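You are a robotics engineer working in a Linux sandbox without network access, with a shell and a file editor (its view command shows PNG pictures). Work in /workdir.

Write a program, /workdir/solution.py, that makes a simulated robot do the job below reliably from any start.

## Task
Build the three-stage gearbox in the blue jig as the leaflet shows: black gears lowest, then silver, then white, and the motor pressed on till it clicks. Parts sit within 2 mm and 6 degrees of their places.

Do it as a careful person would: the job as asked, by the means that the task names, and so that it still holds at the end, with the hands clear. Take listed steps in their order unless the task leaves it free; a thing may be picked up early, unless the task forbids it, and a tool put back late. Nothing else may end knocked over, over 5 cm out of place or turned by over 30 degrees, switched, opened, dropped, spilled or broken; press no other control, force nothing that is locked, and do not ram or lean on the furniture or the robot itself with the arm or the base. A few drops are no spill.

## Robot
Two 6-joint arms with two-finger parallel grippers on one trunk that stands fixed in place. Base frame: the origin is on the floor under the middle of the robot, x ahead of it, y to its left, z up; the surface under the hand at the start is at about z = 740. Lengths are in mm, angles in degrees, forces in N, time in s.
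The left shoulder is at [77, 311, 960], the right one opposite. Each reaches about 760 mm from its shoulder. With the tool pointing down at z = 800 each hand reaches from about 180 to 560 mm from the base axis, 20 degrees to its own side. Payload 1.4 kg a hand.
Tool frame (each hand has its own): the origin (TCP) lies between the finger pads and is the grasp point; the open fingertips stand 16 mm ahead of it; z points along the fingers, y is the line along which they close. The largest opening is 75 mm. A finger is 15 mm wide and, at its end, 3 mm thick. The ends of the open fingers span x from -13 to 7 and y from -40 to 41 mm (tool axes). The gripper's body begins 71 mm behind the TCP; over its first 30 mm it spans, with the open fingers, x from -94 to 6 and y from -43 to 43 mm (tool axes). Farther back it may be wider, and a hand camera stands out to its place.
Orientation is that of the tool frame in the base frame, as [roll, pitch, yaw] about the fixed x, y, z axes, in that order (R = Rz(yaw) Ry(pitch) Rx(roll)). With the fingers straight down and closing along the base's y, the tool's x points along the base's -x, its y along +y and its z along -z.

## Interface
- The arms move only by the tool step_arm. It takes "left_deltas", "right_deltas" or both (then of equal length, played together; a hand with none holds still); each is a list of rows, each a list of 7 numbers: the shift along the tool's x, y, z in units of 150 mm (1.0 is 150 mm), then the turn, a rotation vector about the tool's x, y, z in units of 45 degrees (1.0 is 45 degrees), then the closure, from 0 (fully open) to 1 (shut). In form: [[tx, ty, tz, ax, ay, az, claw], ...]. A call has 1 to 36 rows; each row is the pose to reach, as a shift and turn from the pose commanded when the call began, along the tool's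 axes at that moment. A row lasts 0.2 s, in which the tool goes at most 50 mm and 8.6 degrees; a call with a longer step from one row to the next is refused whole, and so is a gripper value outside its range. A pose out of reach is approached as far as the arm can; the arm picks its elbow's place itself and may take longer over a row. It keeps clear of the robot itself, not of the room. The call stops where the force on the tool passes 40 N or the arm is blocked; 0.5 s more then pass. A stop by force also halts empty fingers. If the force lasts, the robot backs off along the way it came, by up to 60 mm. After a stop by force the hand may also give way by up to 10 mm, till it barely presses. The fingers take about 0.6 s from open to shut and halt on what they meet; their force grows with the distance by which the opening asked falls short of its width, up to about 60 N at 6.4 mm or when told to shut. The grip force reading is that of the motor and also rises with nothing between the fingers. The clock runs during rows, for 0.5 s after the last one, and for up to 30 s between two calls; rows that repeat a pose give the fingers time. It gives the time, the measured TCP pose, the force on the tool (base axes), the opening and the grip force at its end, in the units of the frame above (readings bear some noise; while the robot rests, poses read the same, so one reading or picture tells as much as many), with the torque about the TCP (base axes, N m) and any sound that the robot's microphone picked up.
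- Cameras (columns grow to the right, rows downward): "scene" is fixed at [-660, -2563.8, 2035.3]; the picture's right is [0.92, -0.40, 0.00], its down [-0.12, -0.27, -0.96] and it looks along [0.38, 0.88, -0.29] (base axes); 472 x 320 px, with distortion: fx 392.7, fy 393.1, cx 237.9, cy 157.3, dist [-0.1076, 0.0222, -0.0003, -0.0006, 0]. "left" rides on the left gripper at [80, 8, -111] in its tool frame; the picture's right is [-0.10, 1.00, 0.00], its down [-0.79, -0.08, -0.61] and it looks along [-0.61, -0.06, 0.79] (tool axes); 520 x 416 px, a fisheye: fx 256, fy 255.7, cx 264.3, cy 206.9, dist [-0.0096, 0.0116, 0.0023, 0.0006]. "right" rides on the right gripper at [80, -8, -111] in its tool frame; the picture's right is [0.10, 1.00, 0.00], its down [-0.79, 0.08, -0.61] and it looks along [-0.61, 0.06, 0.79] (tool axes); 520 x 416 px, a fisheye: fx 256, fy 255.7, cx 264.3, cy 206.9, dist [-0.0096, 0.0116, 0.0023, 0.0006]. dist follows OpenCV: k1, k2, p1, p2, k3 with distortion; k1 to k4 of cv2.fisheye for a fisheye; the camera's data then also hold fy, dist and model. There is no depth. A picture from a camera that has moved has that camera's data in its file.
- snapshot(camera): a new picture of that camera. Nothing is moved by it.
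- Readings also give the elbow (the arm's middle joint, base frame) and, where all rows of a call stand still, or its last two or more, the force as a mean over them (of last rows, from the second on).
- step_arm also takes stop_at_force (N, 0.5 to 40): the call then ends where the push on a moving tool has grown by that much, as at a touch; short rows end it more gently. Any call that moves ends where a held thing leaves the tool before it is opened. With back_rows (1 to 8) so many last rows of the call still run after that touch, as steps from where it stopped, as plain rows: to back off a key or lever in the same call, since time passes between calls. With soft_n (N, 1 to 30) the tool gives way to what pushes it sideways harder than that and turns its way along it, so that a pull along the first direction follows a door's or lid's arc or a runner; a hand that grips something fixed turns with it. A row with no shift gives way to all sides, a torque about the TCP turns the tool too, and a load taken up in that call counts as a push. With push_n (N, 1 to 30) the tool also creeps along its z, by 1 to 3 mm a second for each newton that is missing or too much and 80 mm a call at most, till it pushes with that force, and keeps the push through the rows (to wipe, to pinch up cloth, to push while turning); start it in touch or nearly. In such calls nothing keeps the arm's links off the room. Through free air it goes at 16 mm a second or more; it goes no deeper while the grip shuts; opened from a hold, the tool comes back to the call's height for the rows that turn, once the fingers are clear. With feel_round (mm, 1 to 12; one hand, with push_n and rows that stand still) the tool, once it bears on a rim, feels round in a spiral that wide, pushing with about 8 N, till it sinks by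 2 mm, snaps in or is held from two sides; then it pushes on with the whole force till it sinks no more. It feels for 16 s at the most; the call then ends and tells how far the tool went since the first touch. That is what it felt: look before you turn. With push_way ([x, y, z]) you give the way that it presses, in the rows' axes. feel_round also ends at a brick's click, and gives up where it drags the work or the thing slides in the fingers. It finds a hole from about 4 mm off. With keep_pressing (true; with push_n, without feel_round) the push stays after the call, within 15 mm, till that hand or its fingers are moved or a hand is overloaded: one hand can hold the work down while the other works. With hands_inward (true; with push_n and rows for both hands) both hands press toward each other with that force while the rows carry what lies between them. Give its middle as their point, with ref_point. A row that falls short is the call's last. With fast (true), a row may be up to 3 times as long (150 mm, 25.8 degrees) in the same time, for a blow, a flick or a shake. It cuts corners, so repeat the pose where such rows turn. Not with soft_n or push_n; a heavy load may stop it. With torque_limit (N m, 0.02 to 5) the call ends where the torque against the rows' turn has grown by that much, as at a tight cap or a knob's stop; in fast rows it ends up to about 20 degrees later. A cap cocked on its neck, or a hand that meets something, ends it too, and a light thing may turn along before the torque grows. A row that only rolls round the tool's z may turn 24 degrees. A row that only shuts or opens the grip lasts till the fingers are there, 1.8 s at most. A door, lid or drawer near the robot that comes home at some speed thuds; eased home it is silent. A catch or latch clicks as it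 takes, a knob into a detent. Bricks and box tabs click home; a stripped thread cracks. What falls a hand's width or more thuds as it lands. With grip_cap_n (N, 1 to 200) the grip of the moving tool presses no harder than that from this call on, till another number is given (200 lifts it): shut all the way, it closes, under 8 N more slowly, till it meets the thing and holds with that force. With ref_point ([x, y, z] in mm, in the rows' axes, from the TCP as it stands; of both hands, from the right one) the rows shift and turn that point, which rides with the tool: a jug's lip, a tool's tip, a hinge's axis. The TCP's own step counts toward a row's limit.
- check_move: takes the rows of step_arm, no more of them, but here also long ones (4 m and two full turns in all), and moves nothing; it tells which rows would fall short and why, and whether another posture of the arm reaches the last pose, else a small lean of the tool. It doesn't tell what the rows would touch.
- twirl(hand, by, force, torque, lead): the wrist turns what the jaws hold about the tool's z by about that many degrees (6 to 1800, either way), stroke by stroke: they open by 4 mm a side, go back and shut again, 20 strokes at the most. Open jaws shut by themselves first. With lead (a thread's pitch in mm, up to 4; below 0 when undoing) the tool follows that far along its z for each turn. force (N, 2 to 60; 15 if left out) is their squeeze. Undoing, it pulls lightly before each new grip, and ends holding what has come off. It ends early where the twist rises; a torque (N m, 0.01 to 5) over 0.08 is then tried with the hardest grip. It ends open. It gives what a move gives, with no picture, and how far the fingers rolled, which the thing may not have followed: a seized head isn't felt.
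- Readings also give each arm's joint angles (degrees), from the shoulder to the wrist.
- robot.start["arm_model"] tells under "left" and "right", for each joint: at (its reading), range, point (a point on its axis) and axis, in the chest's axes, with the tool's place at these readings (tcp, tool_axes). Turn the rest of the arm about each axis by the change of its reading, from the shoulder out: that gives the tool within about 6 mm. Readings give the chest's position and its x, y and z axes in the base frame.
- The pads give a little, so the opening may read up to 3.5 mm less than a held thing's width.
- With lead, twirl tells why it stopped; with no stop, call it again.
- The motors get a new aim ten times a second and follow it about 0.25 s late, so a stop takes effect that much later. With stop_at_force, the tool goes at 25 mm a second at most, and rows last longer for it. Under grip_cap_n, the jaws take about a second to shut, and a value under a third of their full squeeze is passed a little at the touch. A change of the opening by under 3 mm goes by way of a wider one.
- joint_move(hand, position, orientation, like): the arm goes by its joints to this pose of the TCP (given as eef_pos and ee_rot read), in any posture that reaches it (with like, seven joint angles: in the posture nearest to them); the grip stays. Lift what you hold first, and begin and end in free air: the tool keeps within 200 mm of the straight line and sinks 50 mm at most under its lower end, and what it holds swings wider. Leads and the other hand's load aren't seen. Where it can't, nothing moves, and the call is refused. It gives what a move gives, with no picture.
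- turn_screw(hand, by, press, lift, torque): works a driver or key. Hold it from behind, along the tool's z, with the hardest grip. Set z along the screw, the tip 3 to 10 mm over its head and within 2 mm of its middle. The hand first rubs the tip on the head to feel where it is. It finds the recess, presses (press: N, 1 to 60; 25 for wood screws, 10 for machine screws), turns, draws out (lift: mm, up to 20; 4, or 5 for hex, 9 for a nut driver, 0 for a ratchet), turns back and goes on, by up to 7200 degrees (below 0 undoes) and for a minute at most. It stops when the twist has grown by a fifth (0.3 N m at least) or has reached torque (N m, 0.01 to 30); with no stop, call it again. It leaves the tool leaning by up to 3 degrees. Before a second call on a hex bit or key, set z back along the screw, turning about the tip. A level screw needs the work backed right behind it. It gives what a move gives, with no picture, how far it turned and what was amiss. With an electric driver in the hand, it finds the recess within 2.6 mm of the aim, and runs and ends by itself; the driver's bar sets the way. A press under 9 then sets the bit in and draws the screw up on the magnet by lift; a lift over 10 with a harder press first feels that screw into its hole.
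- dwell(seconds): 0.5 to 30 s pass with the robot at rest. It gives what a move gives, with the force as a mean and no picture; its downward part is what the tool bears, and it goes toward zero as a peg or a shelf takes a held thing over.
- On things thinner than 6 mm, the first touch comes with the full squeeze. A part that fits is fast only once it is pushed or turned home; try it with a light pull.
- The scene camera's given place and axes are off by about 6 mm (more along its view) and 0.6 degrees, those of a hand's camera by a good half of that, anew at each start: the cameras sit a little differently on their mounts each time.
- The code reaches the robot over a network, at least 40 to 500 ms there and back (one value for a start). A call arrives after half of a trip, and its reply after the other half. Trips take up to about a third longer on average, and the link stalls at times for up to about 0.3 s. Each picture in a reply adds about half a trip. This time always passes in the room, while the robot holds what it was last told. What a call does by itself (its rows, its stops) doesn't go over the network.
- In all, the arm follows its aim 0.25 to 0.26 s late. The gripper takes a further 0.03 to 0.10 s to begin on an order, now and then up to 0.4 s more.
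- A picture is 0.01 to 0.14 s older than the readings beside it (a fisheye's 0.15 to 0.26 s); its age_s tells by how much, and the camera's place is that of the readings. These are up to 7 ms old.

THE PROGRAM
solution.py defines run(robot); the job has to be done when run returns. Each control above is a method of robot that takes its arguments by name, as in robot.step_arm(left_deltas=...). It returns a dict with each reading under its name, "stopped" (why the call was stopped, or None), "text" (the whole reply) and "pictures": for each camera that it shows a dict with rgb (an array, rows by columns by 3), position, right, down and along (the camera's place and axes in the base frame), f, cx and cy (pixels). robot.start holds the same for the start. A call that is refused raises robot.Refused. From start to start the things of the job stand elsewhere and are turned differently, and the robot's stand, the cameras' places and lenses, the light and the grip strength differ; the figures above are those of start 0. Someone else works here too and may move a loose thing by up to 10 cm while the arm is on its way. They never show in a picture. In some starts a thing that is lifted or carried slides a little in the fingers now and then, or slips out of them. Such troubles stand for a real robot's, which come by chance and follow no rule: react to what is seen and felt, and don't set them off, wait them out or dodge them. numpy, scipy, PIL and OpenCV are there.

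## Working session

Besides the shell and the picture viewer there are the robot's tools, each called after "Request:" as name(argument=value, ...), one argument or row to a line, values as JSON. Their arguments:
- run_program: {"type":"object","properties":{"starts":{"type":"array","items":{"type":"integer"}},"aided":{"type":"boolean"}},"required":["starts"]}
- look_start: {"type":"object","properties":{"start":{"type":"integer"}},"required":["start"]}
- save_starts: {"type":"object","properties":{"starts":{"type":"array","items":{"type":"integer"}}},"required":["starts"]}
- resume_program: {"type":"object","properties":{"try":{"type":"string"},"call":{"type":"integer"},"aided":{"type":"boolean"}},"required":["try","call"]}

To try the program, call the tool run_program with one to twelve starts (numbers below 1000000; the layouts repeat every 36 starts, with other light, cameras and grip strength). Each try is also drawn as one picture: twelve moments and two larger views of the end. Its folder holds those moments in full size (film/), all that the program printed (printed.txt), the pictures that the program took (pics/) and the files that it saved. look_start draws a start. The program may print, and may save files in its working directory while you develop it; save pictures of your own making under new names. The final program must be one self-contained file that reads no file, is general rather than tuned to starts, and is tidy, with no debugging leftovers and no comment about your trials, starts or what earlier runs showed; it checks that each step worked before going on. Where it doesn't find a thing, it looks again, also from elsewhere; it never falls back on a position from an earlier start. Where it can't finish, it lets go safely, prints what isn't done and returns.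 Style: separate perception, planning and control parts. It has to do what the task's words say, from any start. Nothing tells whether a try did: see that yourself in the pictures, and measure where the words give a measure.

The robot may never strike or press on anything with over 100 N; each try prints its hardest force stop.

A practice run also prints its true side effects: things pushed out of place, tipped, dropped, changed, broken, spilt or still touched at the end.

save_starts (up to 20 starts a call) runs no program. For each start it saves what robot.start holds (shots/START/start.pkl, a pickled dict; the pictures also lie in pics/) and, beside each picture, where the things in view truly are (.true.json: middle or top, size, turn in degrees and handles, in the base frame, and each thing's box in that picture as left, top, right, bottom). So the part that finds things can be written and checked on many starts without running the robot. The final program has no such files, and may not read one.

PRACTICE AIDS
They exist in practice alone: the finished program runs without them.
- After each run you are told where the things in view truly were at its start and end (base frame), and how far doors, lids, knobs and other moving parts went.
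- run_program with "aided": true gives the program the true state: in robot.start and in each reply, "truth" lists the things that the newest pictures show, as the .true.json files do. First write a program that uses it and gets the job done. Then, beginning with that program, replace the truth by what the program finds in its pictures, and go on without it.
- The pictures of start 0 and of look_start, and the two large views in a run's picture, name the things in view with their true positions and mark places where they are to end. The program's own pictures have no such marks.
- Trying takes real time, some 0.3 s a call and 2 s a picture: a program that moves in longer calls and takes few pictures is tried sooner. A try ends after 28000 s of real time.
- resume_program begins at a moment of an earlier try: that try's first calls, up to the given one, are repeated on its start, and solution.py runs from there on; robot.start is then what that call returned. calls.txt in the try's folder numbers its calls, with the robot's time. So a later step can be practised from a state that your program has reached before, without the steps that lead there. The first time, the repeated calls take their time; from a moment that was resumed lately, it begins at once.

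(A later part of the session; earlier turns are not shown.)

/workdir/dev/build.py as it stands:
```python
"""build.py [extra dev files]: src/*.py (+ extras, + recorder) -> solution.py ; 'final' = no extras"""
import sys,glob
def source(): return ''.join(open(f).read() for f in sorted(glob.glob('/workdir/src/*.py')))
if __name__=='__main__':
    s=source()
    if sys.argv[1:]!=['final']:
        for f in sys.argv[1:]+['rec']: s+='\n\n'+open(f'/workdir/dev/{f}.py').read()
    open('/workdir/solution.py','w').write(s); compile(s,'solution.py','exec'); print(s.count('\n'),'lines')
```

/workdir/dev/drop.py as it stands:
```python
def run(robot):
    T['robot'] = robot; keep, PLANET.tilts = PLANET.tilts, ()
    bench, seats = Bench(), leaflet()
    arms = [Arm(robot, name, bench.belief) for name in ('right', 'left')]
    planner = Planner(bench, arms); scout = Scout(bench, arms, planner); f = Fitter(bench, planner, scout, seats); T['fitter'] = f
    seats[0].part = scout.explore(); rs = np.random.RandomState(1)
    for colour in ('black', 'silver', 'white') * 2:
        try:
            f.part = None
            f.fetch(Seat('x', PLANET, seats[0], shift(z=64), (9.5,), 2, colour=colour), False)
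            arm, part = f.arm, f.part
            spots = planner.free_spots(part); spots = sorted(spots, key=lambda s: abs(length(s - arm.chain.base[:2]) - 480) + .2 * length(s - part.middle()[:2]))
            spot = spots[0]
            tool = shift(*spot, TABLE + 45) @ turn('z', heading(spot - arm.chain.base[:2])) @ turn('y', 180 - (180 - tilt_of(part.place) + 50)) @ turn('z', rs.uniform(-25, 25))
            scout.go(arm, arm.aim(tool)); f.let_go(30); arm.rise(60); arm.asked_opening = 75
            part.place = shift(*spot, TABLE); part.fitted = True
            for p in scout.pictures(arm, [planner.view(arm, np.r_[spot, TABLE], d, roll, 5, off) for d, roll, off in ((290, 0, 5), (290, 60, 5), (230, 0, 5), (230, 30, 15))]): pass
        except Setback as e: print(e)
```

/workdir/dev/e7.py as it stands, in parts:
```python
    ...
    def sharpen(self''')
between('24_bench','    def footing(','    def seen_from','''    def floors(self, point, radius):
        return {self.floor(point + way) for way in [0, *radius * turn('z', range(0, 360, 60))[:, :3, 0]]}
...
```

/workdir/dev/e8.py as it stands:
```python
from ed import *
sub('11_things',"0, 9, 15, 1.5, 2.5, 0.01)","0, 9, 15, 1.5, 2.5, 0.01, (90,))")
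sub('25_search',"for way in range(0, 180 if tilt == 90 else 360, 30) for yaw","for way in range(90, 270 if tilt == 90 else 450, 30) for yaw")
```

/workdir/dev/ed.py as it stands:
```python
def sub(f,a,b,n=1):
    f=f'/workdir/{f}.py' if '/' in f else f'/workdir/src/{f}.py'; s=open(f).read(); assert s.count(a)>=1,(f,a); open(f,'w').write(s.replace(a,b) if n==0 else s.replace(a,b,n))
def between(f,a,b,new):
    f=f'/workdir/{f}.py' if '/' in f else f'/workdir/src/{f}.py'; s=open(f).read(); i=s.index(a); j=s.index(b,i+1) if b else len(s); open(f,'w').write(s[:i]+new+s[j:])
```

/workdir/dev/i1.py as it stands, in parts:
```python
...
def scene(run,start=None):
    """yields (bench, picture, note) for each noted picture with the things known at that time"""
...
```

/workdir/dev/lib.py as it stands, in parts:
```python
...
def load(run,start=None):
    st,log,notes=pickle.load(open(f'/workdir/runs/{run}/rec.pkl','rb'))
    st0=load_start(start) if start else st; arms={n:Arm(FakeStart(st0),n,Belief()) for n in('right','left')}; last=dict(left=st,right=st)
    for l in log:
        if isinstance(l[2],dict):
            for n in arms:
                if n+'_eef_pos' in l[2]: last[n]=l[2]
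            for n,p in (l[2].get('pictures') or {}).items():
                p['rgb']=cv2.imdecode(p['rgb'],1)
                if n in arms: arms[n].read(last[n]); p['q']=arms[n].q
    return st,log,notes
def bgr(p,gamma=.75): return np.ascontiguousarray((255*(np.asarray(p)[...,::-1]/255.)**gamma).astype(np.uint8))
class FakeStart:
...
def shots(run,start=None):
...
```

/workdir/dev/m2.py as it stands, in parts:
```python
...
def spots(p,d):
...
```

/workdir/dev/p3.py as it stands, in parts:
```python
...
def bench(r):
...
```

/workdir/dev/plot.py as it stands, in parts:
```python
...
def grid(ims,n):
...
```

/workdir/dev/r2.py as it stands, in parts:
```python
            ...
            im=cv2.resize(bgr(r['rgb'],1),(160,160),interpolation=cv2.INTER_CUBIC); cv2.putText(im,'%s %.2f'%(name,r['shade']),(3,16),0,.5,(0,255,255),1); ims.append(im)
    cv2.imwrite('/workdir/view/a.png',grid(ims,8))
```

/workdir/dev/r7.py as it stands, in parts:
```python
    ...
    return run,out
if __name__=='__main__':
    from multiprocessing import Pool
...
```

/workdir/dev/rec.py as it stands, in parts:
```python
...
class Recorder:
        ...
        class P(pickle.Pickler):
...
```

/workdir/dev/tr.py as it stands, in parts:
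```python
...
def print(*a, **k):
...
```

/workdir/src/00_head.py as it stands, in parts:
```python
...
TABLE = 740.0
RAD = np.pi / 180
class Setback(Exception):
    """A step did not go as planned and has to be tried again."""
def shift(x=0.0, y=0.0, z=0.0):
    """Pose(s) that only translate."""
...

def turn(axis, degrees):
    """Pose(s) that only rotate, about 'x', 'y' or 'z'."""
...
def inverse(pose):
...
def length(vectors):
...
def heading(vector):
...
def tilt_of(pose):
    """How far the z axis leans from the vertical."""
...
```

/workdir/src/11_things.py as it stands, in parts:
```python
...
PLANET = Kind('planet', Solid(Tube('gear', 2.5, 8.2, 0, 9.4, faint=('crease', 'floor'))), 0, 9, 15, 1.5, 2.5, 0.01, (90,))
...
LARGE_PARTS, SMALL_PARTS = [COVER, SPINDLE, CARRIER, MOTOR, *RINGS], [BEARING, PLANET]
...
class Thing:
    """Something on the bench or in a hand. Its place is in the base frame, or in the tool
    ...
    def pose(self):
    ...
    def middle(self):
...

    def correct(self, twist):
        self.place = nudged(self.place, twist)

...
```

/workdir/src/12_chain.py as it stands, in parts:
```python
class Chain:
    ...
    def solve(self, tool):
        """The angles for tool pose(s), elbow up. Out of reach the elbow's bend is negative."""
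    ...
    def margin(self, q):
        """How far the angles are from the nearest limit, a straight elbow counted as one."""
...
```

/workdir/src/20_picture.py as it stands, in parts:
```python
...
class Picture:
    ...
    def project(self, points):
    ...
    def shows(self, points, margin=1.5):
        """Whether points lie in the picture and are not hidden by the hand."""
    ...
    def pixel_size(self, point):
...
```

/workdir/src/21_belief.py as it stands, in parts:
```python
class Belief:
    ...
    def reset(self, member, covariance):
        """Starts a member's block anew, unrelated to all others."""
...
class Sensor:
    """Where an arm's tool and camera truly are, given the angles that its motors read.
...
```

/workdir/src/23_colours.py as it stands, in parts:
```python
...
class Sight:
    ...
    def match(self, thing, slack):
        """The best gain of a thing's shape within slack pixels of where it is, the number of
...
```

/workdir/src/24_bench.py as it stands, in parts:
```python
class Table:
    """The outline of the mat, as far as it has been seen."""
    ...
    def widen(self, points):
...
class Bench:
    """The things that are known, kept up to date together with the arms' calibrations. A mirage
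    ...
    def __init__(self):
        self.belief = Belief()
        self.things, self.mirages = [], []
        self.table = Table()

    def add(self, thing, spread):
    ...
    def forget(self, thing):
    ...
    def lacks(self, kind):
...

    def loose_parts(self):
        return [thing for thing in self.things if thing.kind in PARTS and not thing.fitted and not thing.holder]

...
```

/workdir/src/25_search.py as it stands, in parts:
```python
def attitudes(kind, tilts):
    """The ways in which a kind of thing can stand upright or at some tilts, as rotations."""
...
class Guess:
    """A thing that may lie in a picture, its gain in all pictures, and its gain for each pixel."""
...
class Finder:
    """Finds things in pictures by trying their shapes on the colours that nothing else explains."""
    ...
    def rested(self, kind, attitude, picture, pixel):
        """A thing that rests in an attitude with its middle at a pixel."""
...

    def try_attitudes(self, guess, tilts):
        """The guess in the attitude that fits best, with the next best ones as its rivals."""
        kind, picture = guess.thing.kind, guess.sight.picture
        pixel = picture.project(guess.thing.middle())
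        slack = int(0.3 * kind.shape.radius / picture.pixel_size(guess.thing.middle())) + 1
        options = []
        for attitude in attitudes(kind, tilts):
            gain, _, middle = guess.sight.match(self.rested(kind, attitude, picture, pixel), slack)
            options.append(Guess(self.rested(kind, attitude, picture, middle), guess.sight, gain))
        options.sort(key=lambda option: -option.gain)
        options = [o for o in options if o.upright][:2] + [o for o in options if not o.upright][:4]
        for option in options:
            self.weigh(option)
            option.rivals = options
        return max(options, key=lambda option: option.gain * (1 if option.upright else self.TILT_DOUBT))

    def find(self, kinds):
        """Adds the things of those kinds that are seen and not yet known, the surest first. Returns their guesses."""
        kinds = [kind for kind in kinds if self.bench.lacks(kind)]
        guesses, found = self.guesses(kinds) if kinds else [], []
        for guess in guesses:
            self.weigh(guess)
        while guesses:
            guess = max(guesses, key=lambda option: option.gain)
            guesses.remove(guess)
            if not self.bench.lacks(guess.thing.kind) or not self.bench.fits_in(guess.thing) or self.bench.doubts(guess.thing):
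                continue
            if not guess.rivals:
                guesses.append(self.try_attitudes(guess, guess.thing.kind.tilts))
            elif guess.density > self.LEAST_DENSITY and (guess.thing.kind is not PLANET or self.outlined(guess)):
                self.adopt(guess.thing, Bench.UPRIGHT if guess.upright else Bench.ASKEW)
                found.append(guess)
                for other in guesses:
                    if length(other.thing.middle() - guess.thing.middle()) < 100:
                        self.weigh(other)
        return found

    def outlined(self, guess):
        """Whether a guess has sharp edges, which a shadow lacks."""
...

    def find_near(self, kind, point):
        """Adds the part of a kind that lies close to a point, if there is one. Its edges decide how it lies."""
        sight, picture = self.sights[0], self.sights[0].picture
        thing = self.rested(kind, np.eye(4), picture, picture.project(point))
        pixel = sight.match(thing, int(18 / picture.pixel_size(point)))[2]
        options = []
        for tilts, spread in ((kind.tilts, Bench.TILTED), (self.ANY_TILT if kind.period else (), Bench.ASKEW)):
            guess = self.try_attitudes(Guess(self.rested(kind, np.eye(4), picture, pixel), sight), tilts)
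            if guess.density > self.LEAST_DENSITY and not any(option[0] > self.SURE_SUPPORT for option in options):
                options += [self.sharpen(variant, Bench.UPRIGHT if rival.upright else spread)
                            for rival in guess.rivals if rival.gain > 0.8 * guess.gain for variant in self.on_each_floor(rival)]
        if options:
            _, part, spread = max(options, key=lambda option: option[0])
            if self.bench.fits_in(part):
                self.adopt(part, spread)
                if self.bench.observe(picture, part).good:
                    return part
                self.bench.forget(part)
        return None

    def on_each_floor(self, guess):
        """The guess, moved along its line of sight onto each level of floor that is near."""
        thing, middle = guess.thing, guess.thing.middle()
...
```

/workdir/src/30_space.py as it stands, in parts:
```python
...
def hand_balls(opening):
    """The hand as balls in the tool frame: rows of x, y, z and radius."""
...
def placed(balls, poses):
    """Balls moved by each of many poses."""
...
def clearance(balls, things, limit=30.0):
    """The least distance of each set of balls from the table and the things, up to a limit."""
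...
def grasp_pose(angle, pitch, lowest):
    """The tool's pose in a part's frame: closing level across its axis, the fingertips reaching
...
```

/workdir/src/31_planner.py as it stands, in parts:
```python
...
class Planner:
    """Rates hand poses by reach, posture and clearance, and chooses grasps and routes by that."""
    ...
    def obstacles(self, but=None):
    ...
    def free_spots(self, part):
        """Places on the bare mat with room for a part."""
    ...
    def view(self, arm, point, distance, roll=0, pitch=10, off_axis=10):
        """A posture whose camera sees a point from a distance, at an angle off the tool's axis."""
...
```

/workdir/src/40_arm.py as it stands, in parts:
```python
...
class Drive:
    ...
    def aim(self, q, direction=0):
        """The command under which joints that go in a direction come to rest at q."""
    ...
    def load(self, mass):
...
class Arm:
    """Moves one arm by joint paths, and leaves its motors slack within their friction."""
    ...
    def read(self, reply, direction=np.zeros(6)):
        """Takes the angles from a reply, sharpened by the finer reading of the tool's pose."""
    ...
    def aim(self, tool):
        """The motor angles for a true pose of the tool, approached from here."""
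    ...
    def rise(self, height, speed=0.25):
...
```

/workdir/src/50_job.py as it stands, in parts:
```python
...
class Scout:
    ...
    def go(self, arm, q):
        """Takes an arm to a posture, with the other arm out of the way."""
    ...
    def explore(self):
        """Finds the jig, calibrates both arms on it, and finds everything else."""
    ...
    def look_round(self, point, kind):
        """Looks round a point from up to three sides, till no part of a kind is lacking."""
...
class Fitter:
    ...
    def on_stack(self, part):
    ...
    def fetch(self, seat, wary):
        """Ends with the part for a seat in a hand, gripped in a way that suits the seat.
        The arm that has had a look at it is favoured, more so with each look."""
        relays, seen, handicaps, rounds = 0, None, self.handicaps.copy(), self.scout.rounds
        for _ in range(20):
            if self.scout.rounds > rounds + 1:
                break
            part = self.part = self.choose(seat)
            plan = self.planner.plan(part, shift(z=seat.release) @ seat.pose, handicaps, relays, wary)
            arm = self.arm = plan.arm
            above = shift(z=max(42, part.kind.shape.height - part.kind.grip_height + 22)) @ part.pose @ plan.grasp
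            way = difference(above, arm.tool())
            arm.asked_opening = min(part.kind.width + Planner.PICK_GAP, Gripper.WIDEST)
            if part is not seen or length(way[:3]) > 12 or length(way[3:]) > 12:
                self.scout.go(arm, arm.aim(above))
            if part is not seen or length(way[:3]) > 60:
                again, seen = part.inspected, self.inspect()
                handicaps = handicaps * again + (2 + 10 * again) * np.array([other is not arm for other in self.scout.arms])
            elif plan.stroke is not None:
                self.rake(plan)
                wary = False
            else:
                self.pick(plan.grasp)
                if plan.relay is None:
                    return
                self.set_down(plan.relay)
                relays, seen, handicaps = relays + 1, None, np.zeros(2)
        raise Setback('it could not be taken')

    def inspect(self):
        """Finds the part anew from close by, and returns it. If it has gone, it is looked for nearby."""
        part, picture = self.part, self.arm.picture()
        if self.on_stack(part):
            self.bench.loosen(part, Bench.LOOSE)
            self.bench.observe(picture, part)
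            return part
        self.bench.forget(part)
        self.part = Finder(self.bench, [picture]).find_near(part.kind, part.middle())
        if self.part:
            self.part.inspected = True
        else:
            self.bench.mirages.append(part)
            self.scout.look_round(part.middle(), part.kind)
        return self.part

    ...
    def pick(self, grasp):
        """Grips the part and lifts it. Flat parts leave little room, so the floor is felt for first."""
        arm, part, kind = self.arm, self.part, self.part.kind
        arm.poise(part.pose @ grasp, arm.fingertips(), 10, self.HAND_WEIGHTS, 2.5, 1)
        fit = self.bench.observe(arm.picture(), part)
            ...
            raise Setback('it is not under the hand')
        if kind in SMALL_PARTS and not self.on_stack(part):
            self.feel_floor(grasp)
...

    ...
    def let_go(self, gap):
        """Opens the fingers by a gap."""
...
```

```bash
cd /workdir/dev; python3 - <<'E'
from lib import *
ims=[]
for run in('028_start74','028_start79'):
  for p in shots(run):
    for u in [u for u in p.truth or [] if 'planet gear' in u['name'] and 45<u['tilt']<135]:
        c=np.array(u['centre']); r=c-p.eye
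        if p.shows(c[None])[0] and length(r)<330:
            print(run,p.call,u['name'][0],u['centre'],u['yaw'],round(length(r)),round(np.arccos(-r[2]/length(r))/RAD),end=' | ')
E
grep -c "take planet" ../runs/028*/trace.txt; grep "floor\|STOP" ../runs/028*/trace.txt | cut -c1-120 | head -20
```

```text
../runs/028_start74/trace.txt:5
../runs/028_start79/trace.txt:6
../runs/028_start74/trace.txt:  84     floor -0.1
../runs/028_start74/trace.txt:  87   STOP [ 14.79  45.81 107.85 -42.94  -1.8   -2.69] , 1.0]]
../runs/028_start74/trace.txt:  98     floor -1.3
../runs/028_start74/trace.txt: 145     floor -0.4
../runs/028_start74/trace.txt: 168     floor -1.0
../runs/028_start74/trace.txt: 171   STOP [ -9.97  58.83  89.98 -58.52   2.66 -15.89]  0.0002, 1.0]]
../runs/028_start74/trace.txt: 181     floor -0.8
../runs/028_start79/trace.txt:  84     floor -1.5
../runs/028_start79/trace.txt:  87   STOP [-13.42  41.46  94.42   9.39   0.33  -3.93] an, tilt: [-8.1, 61.1]
../runs/028_start79/trace.txt: 101     floor -1.4
../runs/028_start79/trace.txt: 129     floor -0.7
../runs/028_start79/trace.txt: 146     floor -2.1
../runs/028_start79/trace.txt: 149   STOP [ -9.    31.54 113.11   1.45   2.02  -6.38] an, tilt: [-8.1, 61.1]
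../runs/028_start79/trace.txt: 150   STOP [37.15 74.1   3.89 82.96 -8.89 -9.52] 
../runs/028_start79/trace.txt: 162     floor -0.1
../runs/028_start79/trace.txt: 165   STOP [-11.06  40.77 127.77 -57.41   2.9   -9.6 ] , 1.0]]
../runs/028_start79/trace.txt: 174     floor -0.0
../runs/028_start79/trace.txt: 177   STOP [41.32 38.29 99.72  7.67  1.   -4.39] an, tilt: [-8.1, 61.1]
```

```bash
cd /workdir/dev; python3 - <<'E'
from ed import *
between('dev/drop',"            spot = spots[0]","            scout.go(",'''            spot, tool = tipping(planner, arm, part, spots, rs)
''')
sub('dev/drop','def run(robot):','''def tipping(planner, arm, part, spots, rs, least=80, z=32):
    for spot in spots:
        a, b, c = rs.uniform(-60, 60, 600), rs.uniform(-70, 70, 600), rs.uniform(-90, 90, 600)
        tools = shift(*spot, TABLE + z) @ turn('z', heading(spot - arm.chain.base[:2])) @ turn('y', 180 - a) @ turn('x', b) @ turn('z', c)
        ok = (abs(tilt_of(tools @ part.place) - least - 8) < 8) & (arm.chain.margin(arm.chain.solve(tools)) > 10) & (arm.chain.margin(arm.chain.solve(shift(z=60) @ tools)) > 6) & (clearance(placed(hand_balls(min(75, part.kind.width + 30)), tools), planner.obstacles(part)) > 10)
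        if ok.any(): return spot, min(tools[ok], key=lambda t: abs(t[2, 1]))
    raise Setback('no tipping pose')
def run(robot):''')
E
python3 build.py tr drop
```

```text
2591 lines
```

Request:
run_program(
  starts=[75,80],
  aided=true,
)

```text
start 75: the program ran to its end; ended at 270 s after 139 calls; force stops 0; side effects: gb planet20 is still touched; picture: runs/029_start75/film.png
truly, at the start (base frame, mm): gear cover middle [511.0, 215.0, 765.0], turned -72.0 degrees; ball bearing middle [538.0, -448.0, 744.0], turned -117.0 degrees; output spindle middle [539.0, 109.0, 770.0], turned 105.0 degrees; black planet gear middle [477.0, -90.0, 745.0], turned 11.0 degrees; black planet gear middle [518.0, -185.0, 749.0], turned -43.0 degrees; black planet gear middle [618.0, -9.0, 745.0], turned -67.0 degrees; black ring gear middle [400.0, 19.0, 752.0], turned -135.0 degrees; planet carrier middle [554.0, 351.0, 758.0], turned -137.0 degrees; silver planet gear middle [673.0, -421.0, 745.0], turned -73.0 degrees; silver planet gear middle [464.0, -253.0, 745.0], turned -166.0 degrees; silver planet gear middle [630.0, -91.0, 745.0], turned 142.0 degrees; silver ring gear middle [418.0, -477.0, 750.0], turned -107.0 degrees; planet carrier middle [373.0, 333.0, 752.0], turned 40.0 degrees; white planet gear middle [406.0, -195.0, 745.0], turned -12.0 degrees; white planet gear middle [667.0, -371.0, 745.0], turned -162.0 degrees; white planet gear middle [552.0, -401.0, 745.0], turned 47.0 degrees
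truly, at the end (base frame, mm): gear cover middle [511.0, 215.0, 765.0], turned -72.0 degrees; ball bearing middle [538.0, -448.0, 744.0], turned -117.0 degrees; output spindle middle [539.0, 109.0, 770.0], turned 105.0 degrees; black planet gear middle [475.0, -92.0, 745.0], turned 11.0 degrees; black planet gear middle [617.0, -10.0, 745.0], turned -67.0 degrees; black ring gear middle [400.0, 19.0, 752.0], turned -135.0 degrees; planet carrier middle [554.0, 351.0, 758.0], turned -137.0 degrees; silver planet gear middle [672.0, -421.0, 745.0], turned -73.0 degrees; silver planet gear middle [464.0, -253.0, 745.0], turned -166.0 degrees; silver planet gear middle [630.0, -91.0, 745.0], turned 142.0 degrees; silver ring gear middle [418.0, -477.0, 750.0], turned -107.0 degrees; planet carrier middle [373.0, 333.0, 752.0], turned 40.0 degrees; white planet gear middle [407.0, -195.0, 776.0], turned -12.0 degrees; white planet gear middle [667.0, -371.0, 745.0], turned -162.0 degrees; white planet gear middle [551.0, -402.0, 745.0], turned 47.0 degrees; white ring gear middle [374.0, -270.0, 750.0], turned -111.0 degrees
no tipping pose
no tipping pose
no tipping pose
no tipping pose
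no tipping pose
no tipping pose
calls 139 pics 35 real 258 cpu 45

start 80: the program ran to its end; ended at 301 s after 152 calls; force stops 0; side effects: gb planet20 is still touched; picture: runs/029_start80/film.png
truly, at the start (base frame, mm): gear cover middle [309.0, 144.0, 759.0], turned 88.0 degrees; ball bearing middle [360.0, -498.0, 744.0], turned 48.0 degrees; output spindle middle [319.0, 242.0, 770.0], turned 175.0 degrees; black planet gear middle [384.0, -159.0, 745.0], turned -131.0 degrees; black planet gear middle [371.0, -71.0, 745.0], turned -135.0 degrees; black planet gear middle [529.0, -236.0, 749.0], turned -40.0 degrees; black ring gear middle [691.0, -467.0, 752.0], turned 60.0 degrees; planet carrier middle [458.0, 105.0, 758.0], turned 55.0 degrees; silver planet gear middle [502.0, -590.0, 745.0], turned 31.0 degrees; silver planet gear middle [563.0, -64.0, 745.0], turned -85.0 degrees; silver planet gear middle [330.0, -91.0, 745.0], turned 51.0 degrees; silver ring gear middle [348.0, -247.0, 750.0], turned -156.0 degrees; planet carrier middle [355.0, 18.0, 752.0], turned 167.0 degrees; white planet gear middle [566.0, -168.0, 745.0], turned -130.0 degrees; white planet gear middle [615.0, -52.0, 745.0], turned -150.0 degrees; white planet gear middle [424.0, -184.0, 745.0], turned -88.0 degrees
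truly, at the end (base frame, mm): gear cover middle [309.0, 144.0, 759.0], turned 88.0 degrees; ball bearing middle [360.0, -498.0, 744.0], turned 48.0 degrees; black planet gear middle [384.0, -158.0, 745.0], turned -131.0 degrees; black planet gear middle [370.0, -72.0, 745.0], turned -135.0 degrees; black planet gear middle [529.0, -236.0, 749.0], turned -40.0 degrees; black ring gear middle [691.0, -467.0, 752.0], turned 60.0 degrees; planet carrier middle [458.0, 105.0, 758.0], turned 55.0 degrees; silver planet gear middle [563.0, -64.0, 745.0], turned -85.0 degrees; silver planet gear middle [330.0, -91.0, 745.0], turned 52.0 degrees; silver ring gear middle [348.0, -247.0, 750.0], turned -156.0 degrees; planet carrier middle [355.0, 18.0, 752.0], turned 167.0 degrees; white planet gear middle [564.0, -168.0, 774.0], turned -128.0 degrees; white planet gear middle [615.0, -52.0, 745.0], turned -150.0 degrees; white planet gear middle [422.0, -183.0, 745.0], turned -81.0 degrees; white ring gear middle [301.0, -371.0, 750.0], turned 1.0 degrees; geared motor middle [694.0, 295.0, 778.0], turned 18.0 degrees
no tipping pose
no tipping pose
no tipping pose
no tipping pose
no tipping pose
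no tipping pose
calls 152 pics 35 real 301 cpu 56
```

```bash
cd /workdir/dev; python3 - <<'E'
from ed import *
between('dev/drop','def tipping','def run(robot):','''def tipping(planner, arm, part, spots, rs, least=80):
    n = 20000; spots = np.array(spots)[rs.randint(len(spots), size=n)]
    a, b, c, z = rs.uniform(-70, 70, n), rs.uniform(-80, 80, n), rs.uniform(-90, 90, n), rs.uniform(25, 70, n)
    tools = shift(*spots.T, TABLE + z) @ turn('z', heading(spots - arm.chain.base[:2])) @ turn('y', 180 - a) @ turn('x', b) @ turn('z', c)
    ok = (abs(tilt_of(tools @ part.place) - least - 8) < 8) & (arm.chain.margin(arm.chain.solve(tools)) > 8) & (arm.chain.margin(arm.chain.solve(shift(z=40) @ tools)) > 5)
    tools = tools[ok][:600]; tools = tools[clearance(placed(hand_balls(min(75, part.kind.width + 30)), tools), planner.obstacles(part)) > 10]
    if not len(tools): raise Setback('no tipping pose')
    tool = min(tools, key=lambda t: abs(t[2, 1]) + t[2, 3] / 60); return tool[:2, 3], tool
''')
sub('dev/drop','arm.rise(60)','arm.rise(40)')
E
cat > r8.py <<'E'
from i1 import *
exec(open('drop.py').read())
for run in('029_start75','029_start80'):
  st,log,notes=load(run)
  for n,make in [(n,m) for n,m in scene(run) if n['tag']=='pick'][:3]:
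    b,p=make(); b.table.corners=np.float32([[230,-650],[760,-650],[760,650],[230,650]]); arms=[Arm(FakeStart(st),k,b.belief) for k in('right','left')]; P=Planner(b,arms); arm=arms[n['arm']=='left']
    part=min(b.loose_parts(),key=lambda t:length(t.middle()-p.tool[:3,3])); b.forget(part); part.place=inverse(grasp_pose(0,22,1.5))
    try: s,t=tipping(P,arm,part,P.free_spots(part),np.random.RandomState(1)); print(t[:3,3].round(),arm.chain.solve(t).round(),t[2,1].round(2))
    except Setback as e: print(e)
E
python3 r8.py; python3 build.py tr drop
```

```text
no tipping pose
no tipping pose
[340. -40. 808.] [ 19.  67.  63.  83. -76. -32.] 0.98
no tipping pose
no tipping pose
no tipping pose
2592 lines
```

```bash
cd /workdir/dev; sed -i 's/least=80/least=69/' drop.py; sed -i 's/grasp_pose(0,22,1.5)/grasp_pose(0,42,1.5)/' r8.py; python3 - <<'E'
from ed import *
sub('dev/drop',"    seats[0].part = scout.explore();","    planner.fouling[PLANET] = planner.fouling[PLANET] + 60 * (Planner.PITCHES != 42)[:, None] * .5\n    seats[0].part = scout.explore();")
sub('dev/drop',"        except Setback as e: print(e)","        except Setback as e:\n            print(e)\n            if f.holding: f.let_go(20); f.arm.rise(40)")
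E
python3 r8.py; python3 build.py tr drop
```

```text
[ 340. -160.  770.] [ 34.  60.  63.  86.  10. -17.] -0.0
[ 300. -160.  770.] [ 43.  54.  78.  79.  15. -24.] 0.01
[ 460. -360.  775.] [  6.  64.  52.  83.  26. -54.] 0.02
[ 340. -160.  775.] [ 47.  41.  98.  53.  26. -58.] -0.06
[ 420. -320.  774.] [-12.  65.  50.  89. -15.  20.] 0.08
[ 340. -320.  772.] [  2.  53.  76.  79.   5. -18.] 0.06
2595 lines
```

Request:
run_program(
  starts=[75,80],
  aided=true,
)

```text
start 75: the program ran to its end; ended at 463 s after 242 calls; force stops 0; side effects: none; picture: runs/030_start75/film.png
truly, at the start (base frame, mm): gear cover middle [511.0, 215.0, 765.0], turned -72.0 degrees; ball bearing middle [538.0, -448.0, 744.0], turned -117.0 degrees; output spindle middle [539.0, 109.0, 770.0], turned 105.0 degrees; black planet gear middle [477.0, -90.0, 745.0], turned 11.0 degrees; black planet gear middle [518.0, -185.0, 749.0], turned -43.0 degrees; black planet gear middle [618.0, -9.0, 745.0], turned -67.0 degrees; black ring gear middle [400.0, 19.0, 752.0], turned -135.0 degrees; planet carrier middle [554.0, 351.0, 758.0], turned -137.0 degrees; silver planet gear middle [673.0, -421.0, 745.0], turned -73.0 degrees; silver planet gear middle [464.0, -253.0, 745.0], turned -166.0 degrees; silver planet gear middle [630.0, -91.0, 745.0], turned 142.0 degrees; silver ring gear middle [418.0, -477.0, 750.0], turned -107.0 degrees; planet carrier middle [373.0, 333.0, 752.0], turned 40.0 degrees; white planet gear middle [406.0, -195.0, 745.0], turned -12.0 degrees; white planet gear middle [667.0, -371.0, 745.0], turned -162.0 degrees; white planet gear middle [552.0, -401.0, 745.0], turned 47.0 degrees
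truly, at the end (base frame, mm): gear cover middle [511.0, 215.0, 765.0], turned -72.0 degrees; ball bearing middle [538.0, -448.0, 744.0], turned -117.0 degrees; output spindle middle [539.0, 109.0, 770.0], turned 105.0 degrees; black planet gear middle [378.0, 71.0, 745.0], turned 95.0 degrees; black planet gear middle [419.0, -358.0, 748.0], turned -178.0 degrees; black planet gear middle [618.0, -9.0, 745.0], turned -67.0 degrees; black ring gear middle [400.0, 19.0, 752.0], turned -135.0 degrees; planet carrier middle [554.0, 351.0, 758.0], turned -137.0 degrees; silver planet gear middle [673.0, -421.0, 745.0], turned -73.0 degrees; silver planet gear middle [383.0, -395.0, 745.0], turned -6.0 degrees; silver planet gear middle [456.0, -284.0, 748.0], turned 151.0 degrees; silver ring gear middle [418.0, -477.0, 750.0], turned -107.0 degrees; planet carrier middle [373.0, 333.0, 752.0], turned 40.0 degrees; white planet gear middle [428.0, -47.0, 745.0], turned -146.0 degrees; white planet gear middle [667.0, -371.0, 745.0], turned -162.0 degrees; white planet gear middle [468.0, -211.0, 745.0], turned 103.0 degrees
calls 242 pics 61 real 571 cpu 22

start 80: the program ran to its end; ended at 448 s after 232 calls; force stops 0; side effects: none; picture: runs/030_start80/film.png
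truly, at the start (base frame, mm): gear cover middle [309.0, 144.0, 759.0], turned 88.0 degrees; ball bearing middle [360.0, -498.0, 744.0], turned 48.0 degrees; output spindle middle [319.0, 242.0, 770.0], turned 175.0 degrees; black planet gear middle [384.0, -159.0, 745.0], turned -131.0 degrees; black planet gear middle [371.0, -71.0, 745.0], turned -135.0 degrees; black planet gear middle [529.0, -236.0, 749.0], turned -40.0 degrees; black ring gear middle [691.0, -467.0, 752.0], turned 60.0 degrees; planet carrier middle [458.0, 105.0, 758.0], turned 55.0 degrees; silver planet gear middle [502.0, -590.0, 745.0], turned 31.0 degrees; silver planet gear middle [563.0, -64.0, 745.0], turned -85.0 degrees; silver planet gear middle [330.0, -91.0, 745.0], turned 51.0 degrees; silver ring gear middle [348.0, -247.0, 750.0], turned -156.0 degrees; planet carrier middle [355.0, 18.0, 752.0], turned 167.0 degrees; white planet gear middle [566.0, -168.0, 745.0], turned -130.0 degrees; white planet gear middle [615.0, -52.0, 745.0], turned -150.0 degrees; white planet gear middle [424.0, -184.0, 745.0], turned -88.0 degrees
truly, at the end (base frame, mm): gear cover middle [309.0, 144.0, 759.0], turned 88.0 degrees; ball bearing middle [360.0, -498.0, 744.0], turned 48.0 degrees; output spindle middle [319.0, 242.0, 770.0], turned 175.0 degrees; black planet gear middle [339.0, 359.0, 748.0], turned -131.0 degrees; black planet gear middle [341.0, 391.0, 748.0], turned -16.0 degrees; black planet gear middle [529.0, -236.0, 749.0], turned -40.0 degrees; black ring gear middle [691.0, -467.0, 752.0], turned 60.0 degrees; planet carrier middle [491.0, 158.0, 758.0], turned 54.0 degrees; silver planet gear middle [502.0, -590.0, 745.0], turned 31.0 degrees; silver planet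 gear middle [333.0, 318.0, 748.0], turned -41.0 degrees; silver planet gear middle [552.0, 409.0, 748.0], turned 9.0 degrees; silver ring gear middle [348.0, -247.0, 750.0], turned -156.0 degrees; planet carrier middle [355.0, 18.0, 752.0], turned 167.0 degrees; white planet gear middle [342.0, -318.0, 745.0], turned -103.0 degrees; white planet gear middle [383.0, 355.0, 748.0], turned -37.0 degrees; white planet gear middle [424.0, -184.0, 745.0], turned -88.0 degrees
calls 232 pics 59 real 541 cpu 20
```

```bash
cd /workdir/dev; cat > r9.py <<'E'
from lib import *
def views():
  for run in('030_start75','030_start80'):
    for p in shots(run)[24:]:
      if p.tag!='pictures': continue
      for u in [u for u in p.truth or [] if 'planet gear' in u['name']]:
        c=np.array(u['centre'],float); r=c-p.eye; ang=np.arccos(-r[2]/length(r))/RAD
        if p.shows(c[None],8)[0] and ang<22: yield run,p,u,length(r),ang
if __name__=='__main__':
  ims={0:[],1:[]}
  for run,p,u,d,ang in views():
    x,y=np.clip(p.project(np.array(u['centre'],float)).astype(int),22,[498,394]); im=cv2.resize(bgr(p.rgb[y-22:y+22,x-22:x+22],.8),(132,132),interpolation=cv2.INTER_CUBIC); cv2.putText(im,'%d %d'%(d,ang),(3,12),0,.4,(0,255,255),1); ims[int(45<u['tilt']<135)].append(im)
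  print(len(ims[0]),len(ims[1])); cv2.imwrite('/workdir/view/a.png',grid(ims[1][:36]+ims[0][:24],12))
E
python3 r9.py
```

```text
22 55
```

View /workdir/view/a.png

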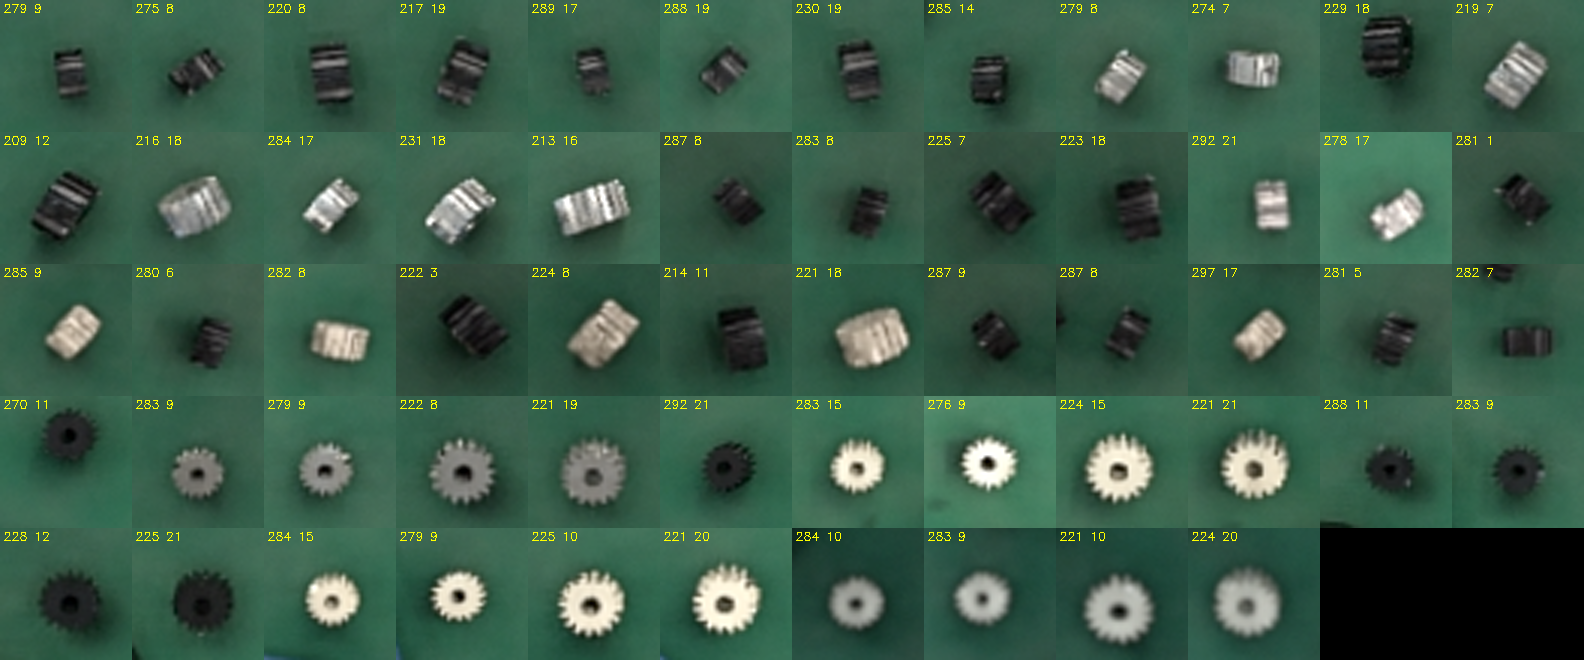

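```bash
cd /workdir/dev; cat > e9.py <<'E'
from ed import *
sub('24_bench',"        self.table = Table()\n","        self.table, self.gear_fell = Table(), False\n")
sub('24_bench','''    def loose_parts(self):''','''    def tilts(self, kind):
        """The tilts to reckon with. A gear lies on its side only if it has fallen."""
        return kind.tilts if kind is not PLANET or self.gear_fell else ()

    def loose_parts(self):''')
sub('25_search','''    def try_attitudes(self, guess, tilts):''','''    def try_attitudes(self, guess, choices):''')
sub('25_search',"for attitude in attitudes(kind, tilts):","for attitude in choices:")
sub('25_search',"self.try_attitudes(guess, guess.thing.kind.tilts))","self.try_attitudes(guess, attitudes(kind, self.bench.tilts(kind))))")
sub('25_search','''            if not self.bench.lacks(guess.thing.kind) or not''','''            kind = guess.thing.kind
            if not self.bench.lacks(kind) or not''')
sub('25_search',"(guess.thing.kind is not PLANET or self.outlined(guess))","(kind is not PLANET or self.outlined(guess))")
between('25_search','    def find_near(','            if guess.density > self.LEAST_DENSITY and not any','''    def find_near(self, former):
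        """Adds the part that lies close to where one was, if there is one. Its edges decide how it
        lies, though for a round part they tell that only from above."""
        kind, point, sight, picture = former.kind, former.middle(), self.sights[0], self.sights[0].picture
        thing = self.rested(kind, np.eye(4), picture, picture.project(point))
        pixel = sight.match(thing, int(18 / picture.pixel_size(point)))[2]
        rounds, options = [(attitudes(kind, self.bench.tilts(kind)), Bench.TILTED)], []
        if kind.period:
            rounds.append((attitudes(kind, self.ANY_TILT), Bench.ASKEW))
        elif (picture.eye - point)[2] < 0.9 * length(picture.eye - point):
            rounds = [([turn('z', heading(former.pose[:3, 2])) @ turn('y', 90) if former.toppled() else np.eye(4)], Bench.TILTED)]
        for choices, spread in rounds:
            guess = self.try_attitudes(Guess(self.rested(kind, np.eye(4), picture, pixel), sight), choices)
''')
sub('11_things','''    def correct(self, twist):''','''    def toppled(self):
        return tilt_of(self.pose) > 45

    def correct(self, twist):''')
sub('50_job',"find_near(part.kind, part.middle())","find_near(part)")
sub('50_job',"self.part.inspected = True","self.part.inspected = not (part.kind is PLANET and self.part.toppled())")
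sub('50_job','''        self.bench.forget(part)
        self.scout.look_round(part.middle(), part.kind)

    # ---''','''        self.bench.forget(part)
        self.bench.gear_fell |= part.kind is PLANET
        self.scout.look_round(part.middle(), part.kind)

    # ---''')
sub('50_job','''            if part is not seen or length(way[:3]) > 12 or length(way[3:]) > 12:
                self.scout.go(arm, arm.aim(above))
''','''            if part is not seen or length(way[:3]) > 12 or length(way[3:]) > 12:
                in_doubt = part is not seen and part.kind is PLANET and self.bench.gear_fell
                overhead = self.planner.view(arm, part.middle(), 230, 0, 5, 5) if in_doubt else None
                self.scout.go(arm, arm.aim(above) if overhead is None else overhead)
''')
sub('50_job',"if kind in SMALL_PARTS and not self.on_stack(part):","if kind in SMALL_PARTS and not self.on_stack(part) and not part.toppled():")
E
python3 e9.py; cat > r10.py <<'E'
from r9 import *
cv2.setNumThreads(1)
res=[]
for run,p,u,d,ang in views():
    b=Bench(); b.gear_fell=True; b.table.widen([[200,-700],[900,-700],[900,700],[200,700]]); b.belief.reset(p.sensor,np.diag((Sensor.SPREAD*.03)**2)); p.sensor.belief=b.belief
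    c=np.array(u['centre'],float); f=Finder(b,[p]); S=[]; o=f.sharpen
    def sh(g,s): r=o(g,s); S.append((g.upright,r[0],g.gain)); return r
    f.sharpen=sh; t=f.find_near(Thing(PLANET,shift(*c[:2],740))); ly=45<u['tilt']<135
    if t: b.forget(t)
    g=[g for g in Finder(b,[p]).find([PLANET]) if length(g.thing.middle()-c)<14]
    res.append((ly,t is not None and t.toppled()==ly,len(g),bool(g) and g[0].thing.toppled()==ly,max([s[1] for s in S if s[0]]+[0]),max([s[1] for s in S if not s[0]]+[0]),t.shade if t else 0,'bsw'.index(u['name'][0]),d))
    if not res[-1][1] or not g: print(run,p.call,u['name'][0],u['tilt'],round(d),round(ang),np.round(res[-1][:7],2))
R=np.array(res,float)
for ly in(0,1): print(ly,R[R[:,0]==ly,1:6].mean(0),np.percentile((R[:,4]-R[:,5])[R[:,0]==ly],[0,10,50,90,100]),[np.percentile(R[(R[:,0]==ly)&(R[:,7]==c),6],[0,100]) for c in range(3)])
E
python3 r10.py
```

```text
030_start75 232 s 90 284 18 [1.   1.   0.   0.   0.55 0.88 0.4 ]
030_start75 238 s 90 231 19 [1.   1.   0.   0.   0.42 0.61 0.46]
030_start75 241 s 90 213 16 [1.   1.   0.   0.   0.58 0.8  0.47]
030_start80 98 b 90 225 8 [ 1.    1.    0.    0.    0.49  0.74 -1.15]
030_start80 101 b 90 223 18 [ 1.    1.    0.    0.    0.55  0.77 -0.98]
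030_start80 117 s 90 292 22 [1.   1.   0.   0.   0.45 0.9  0.45]
030_start80 120 s 90 278 17 [1.   1.   0.   0.   0.54 0.71 0.71]
030_start80 145 w 90 285 9 [1.   1.   0.   0.   0.58 0.73 1.16]
030_start80 148 b 90 281 6 [ 1.    1.    0.    0.    0.55  0.8  -1.2 ]
030_start80 151 b 90 222 3 [ 1.    1.    0.    0.    0.51  0.72 -1.16]
030_start80 151 w 90 225 9 [1.   1.   0.   0.   0.5  0.72 1.1 ]
030_start80 154 b 90 215 12 [ 1.    1.    0.    0.    0.59  0.82 -1.13]
030_start80 170 b 90 288 9 [ 1.    1.    0.    0.    0.56  0.78 -1.23]
030_start80 170 b 90 287 9 [ 1.    1.    0.    0.    0.    0.83 -0.94]
030_start80 170 w 90 297 17 [1.   1.   0.   0.   0.53 0.73 1.14]
030_start80 173 w 90 289 14 [1.   1.   0.   0.   0.39 0.72 1.19]
030_start80 176 b 90 225 10 [ 1.    1.    0.    0.    0.41  0.72 -1.19]
030_start80 176 b 90 224 8 [ 1.    1.    0.    0.    0.    0.74 -0.97]
030_start80 176 w 90 235 19 [1.   1.   0.   0.   0.42 0.77 1.21]
030_start80 179 b 90 217 14 [ 1.    1.    0.    0.    0.5   0.71 -1.07]
030_start80 196 b 90 289 12 [ 1.    1.    0.    0.    0.48  0.88 -1.01]
030_start80 196 s 90 285 7 [1.   1.   0.   0.   0.43 0.88 0.29]
030_start80 196 w 90 298 19 [1.   1.   0.   0.   0.54 0.78 1.04]
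030_start80 199 w 90 296 19 [1.   1.   0.   0.   0.49 0.67 1.08]
030_start80 202 b 90 228 13 [ 1.    1.    0.    0.    0.5   0.79 -1.26]
030_start80 202 w 90 237 20 [1.   1.   0.   0.   0.42 0.68 1.05]
0 [1.   1.   1.   0.9  0.59] [0.1  0.12 0.33 0.42 0.48] [array([-1.17, -1.01]), array([0.21, 0.34]), array([1.24, 1.73])]
1 [1.   0.53 0.33 0.39 0.79] [-0.9  -0.83 -0.28 -0.17 -0.06] [array([-1.28, -0.6 ]), array([0.19, 0.71]), array([1.04, 1.21])]
```

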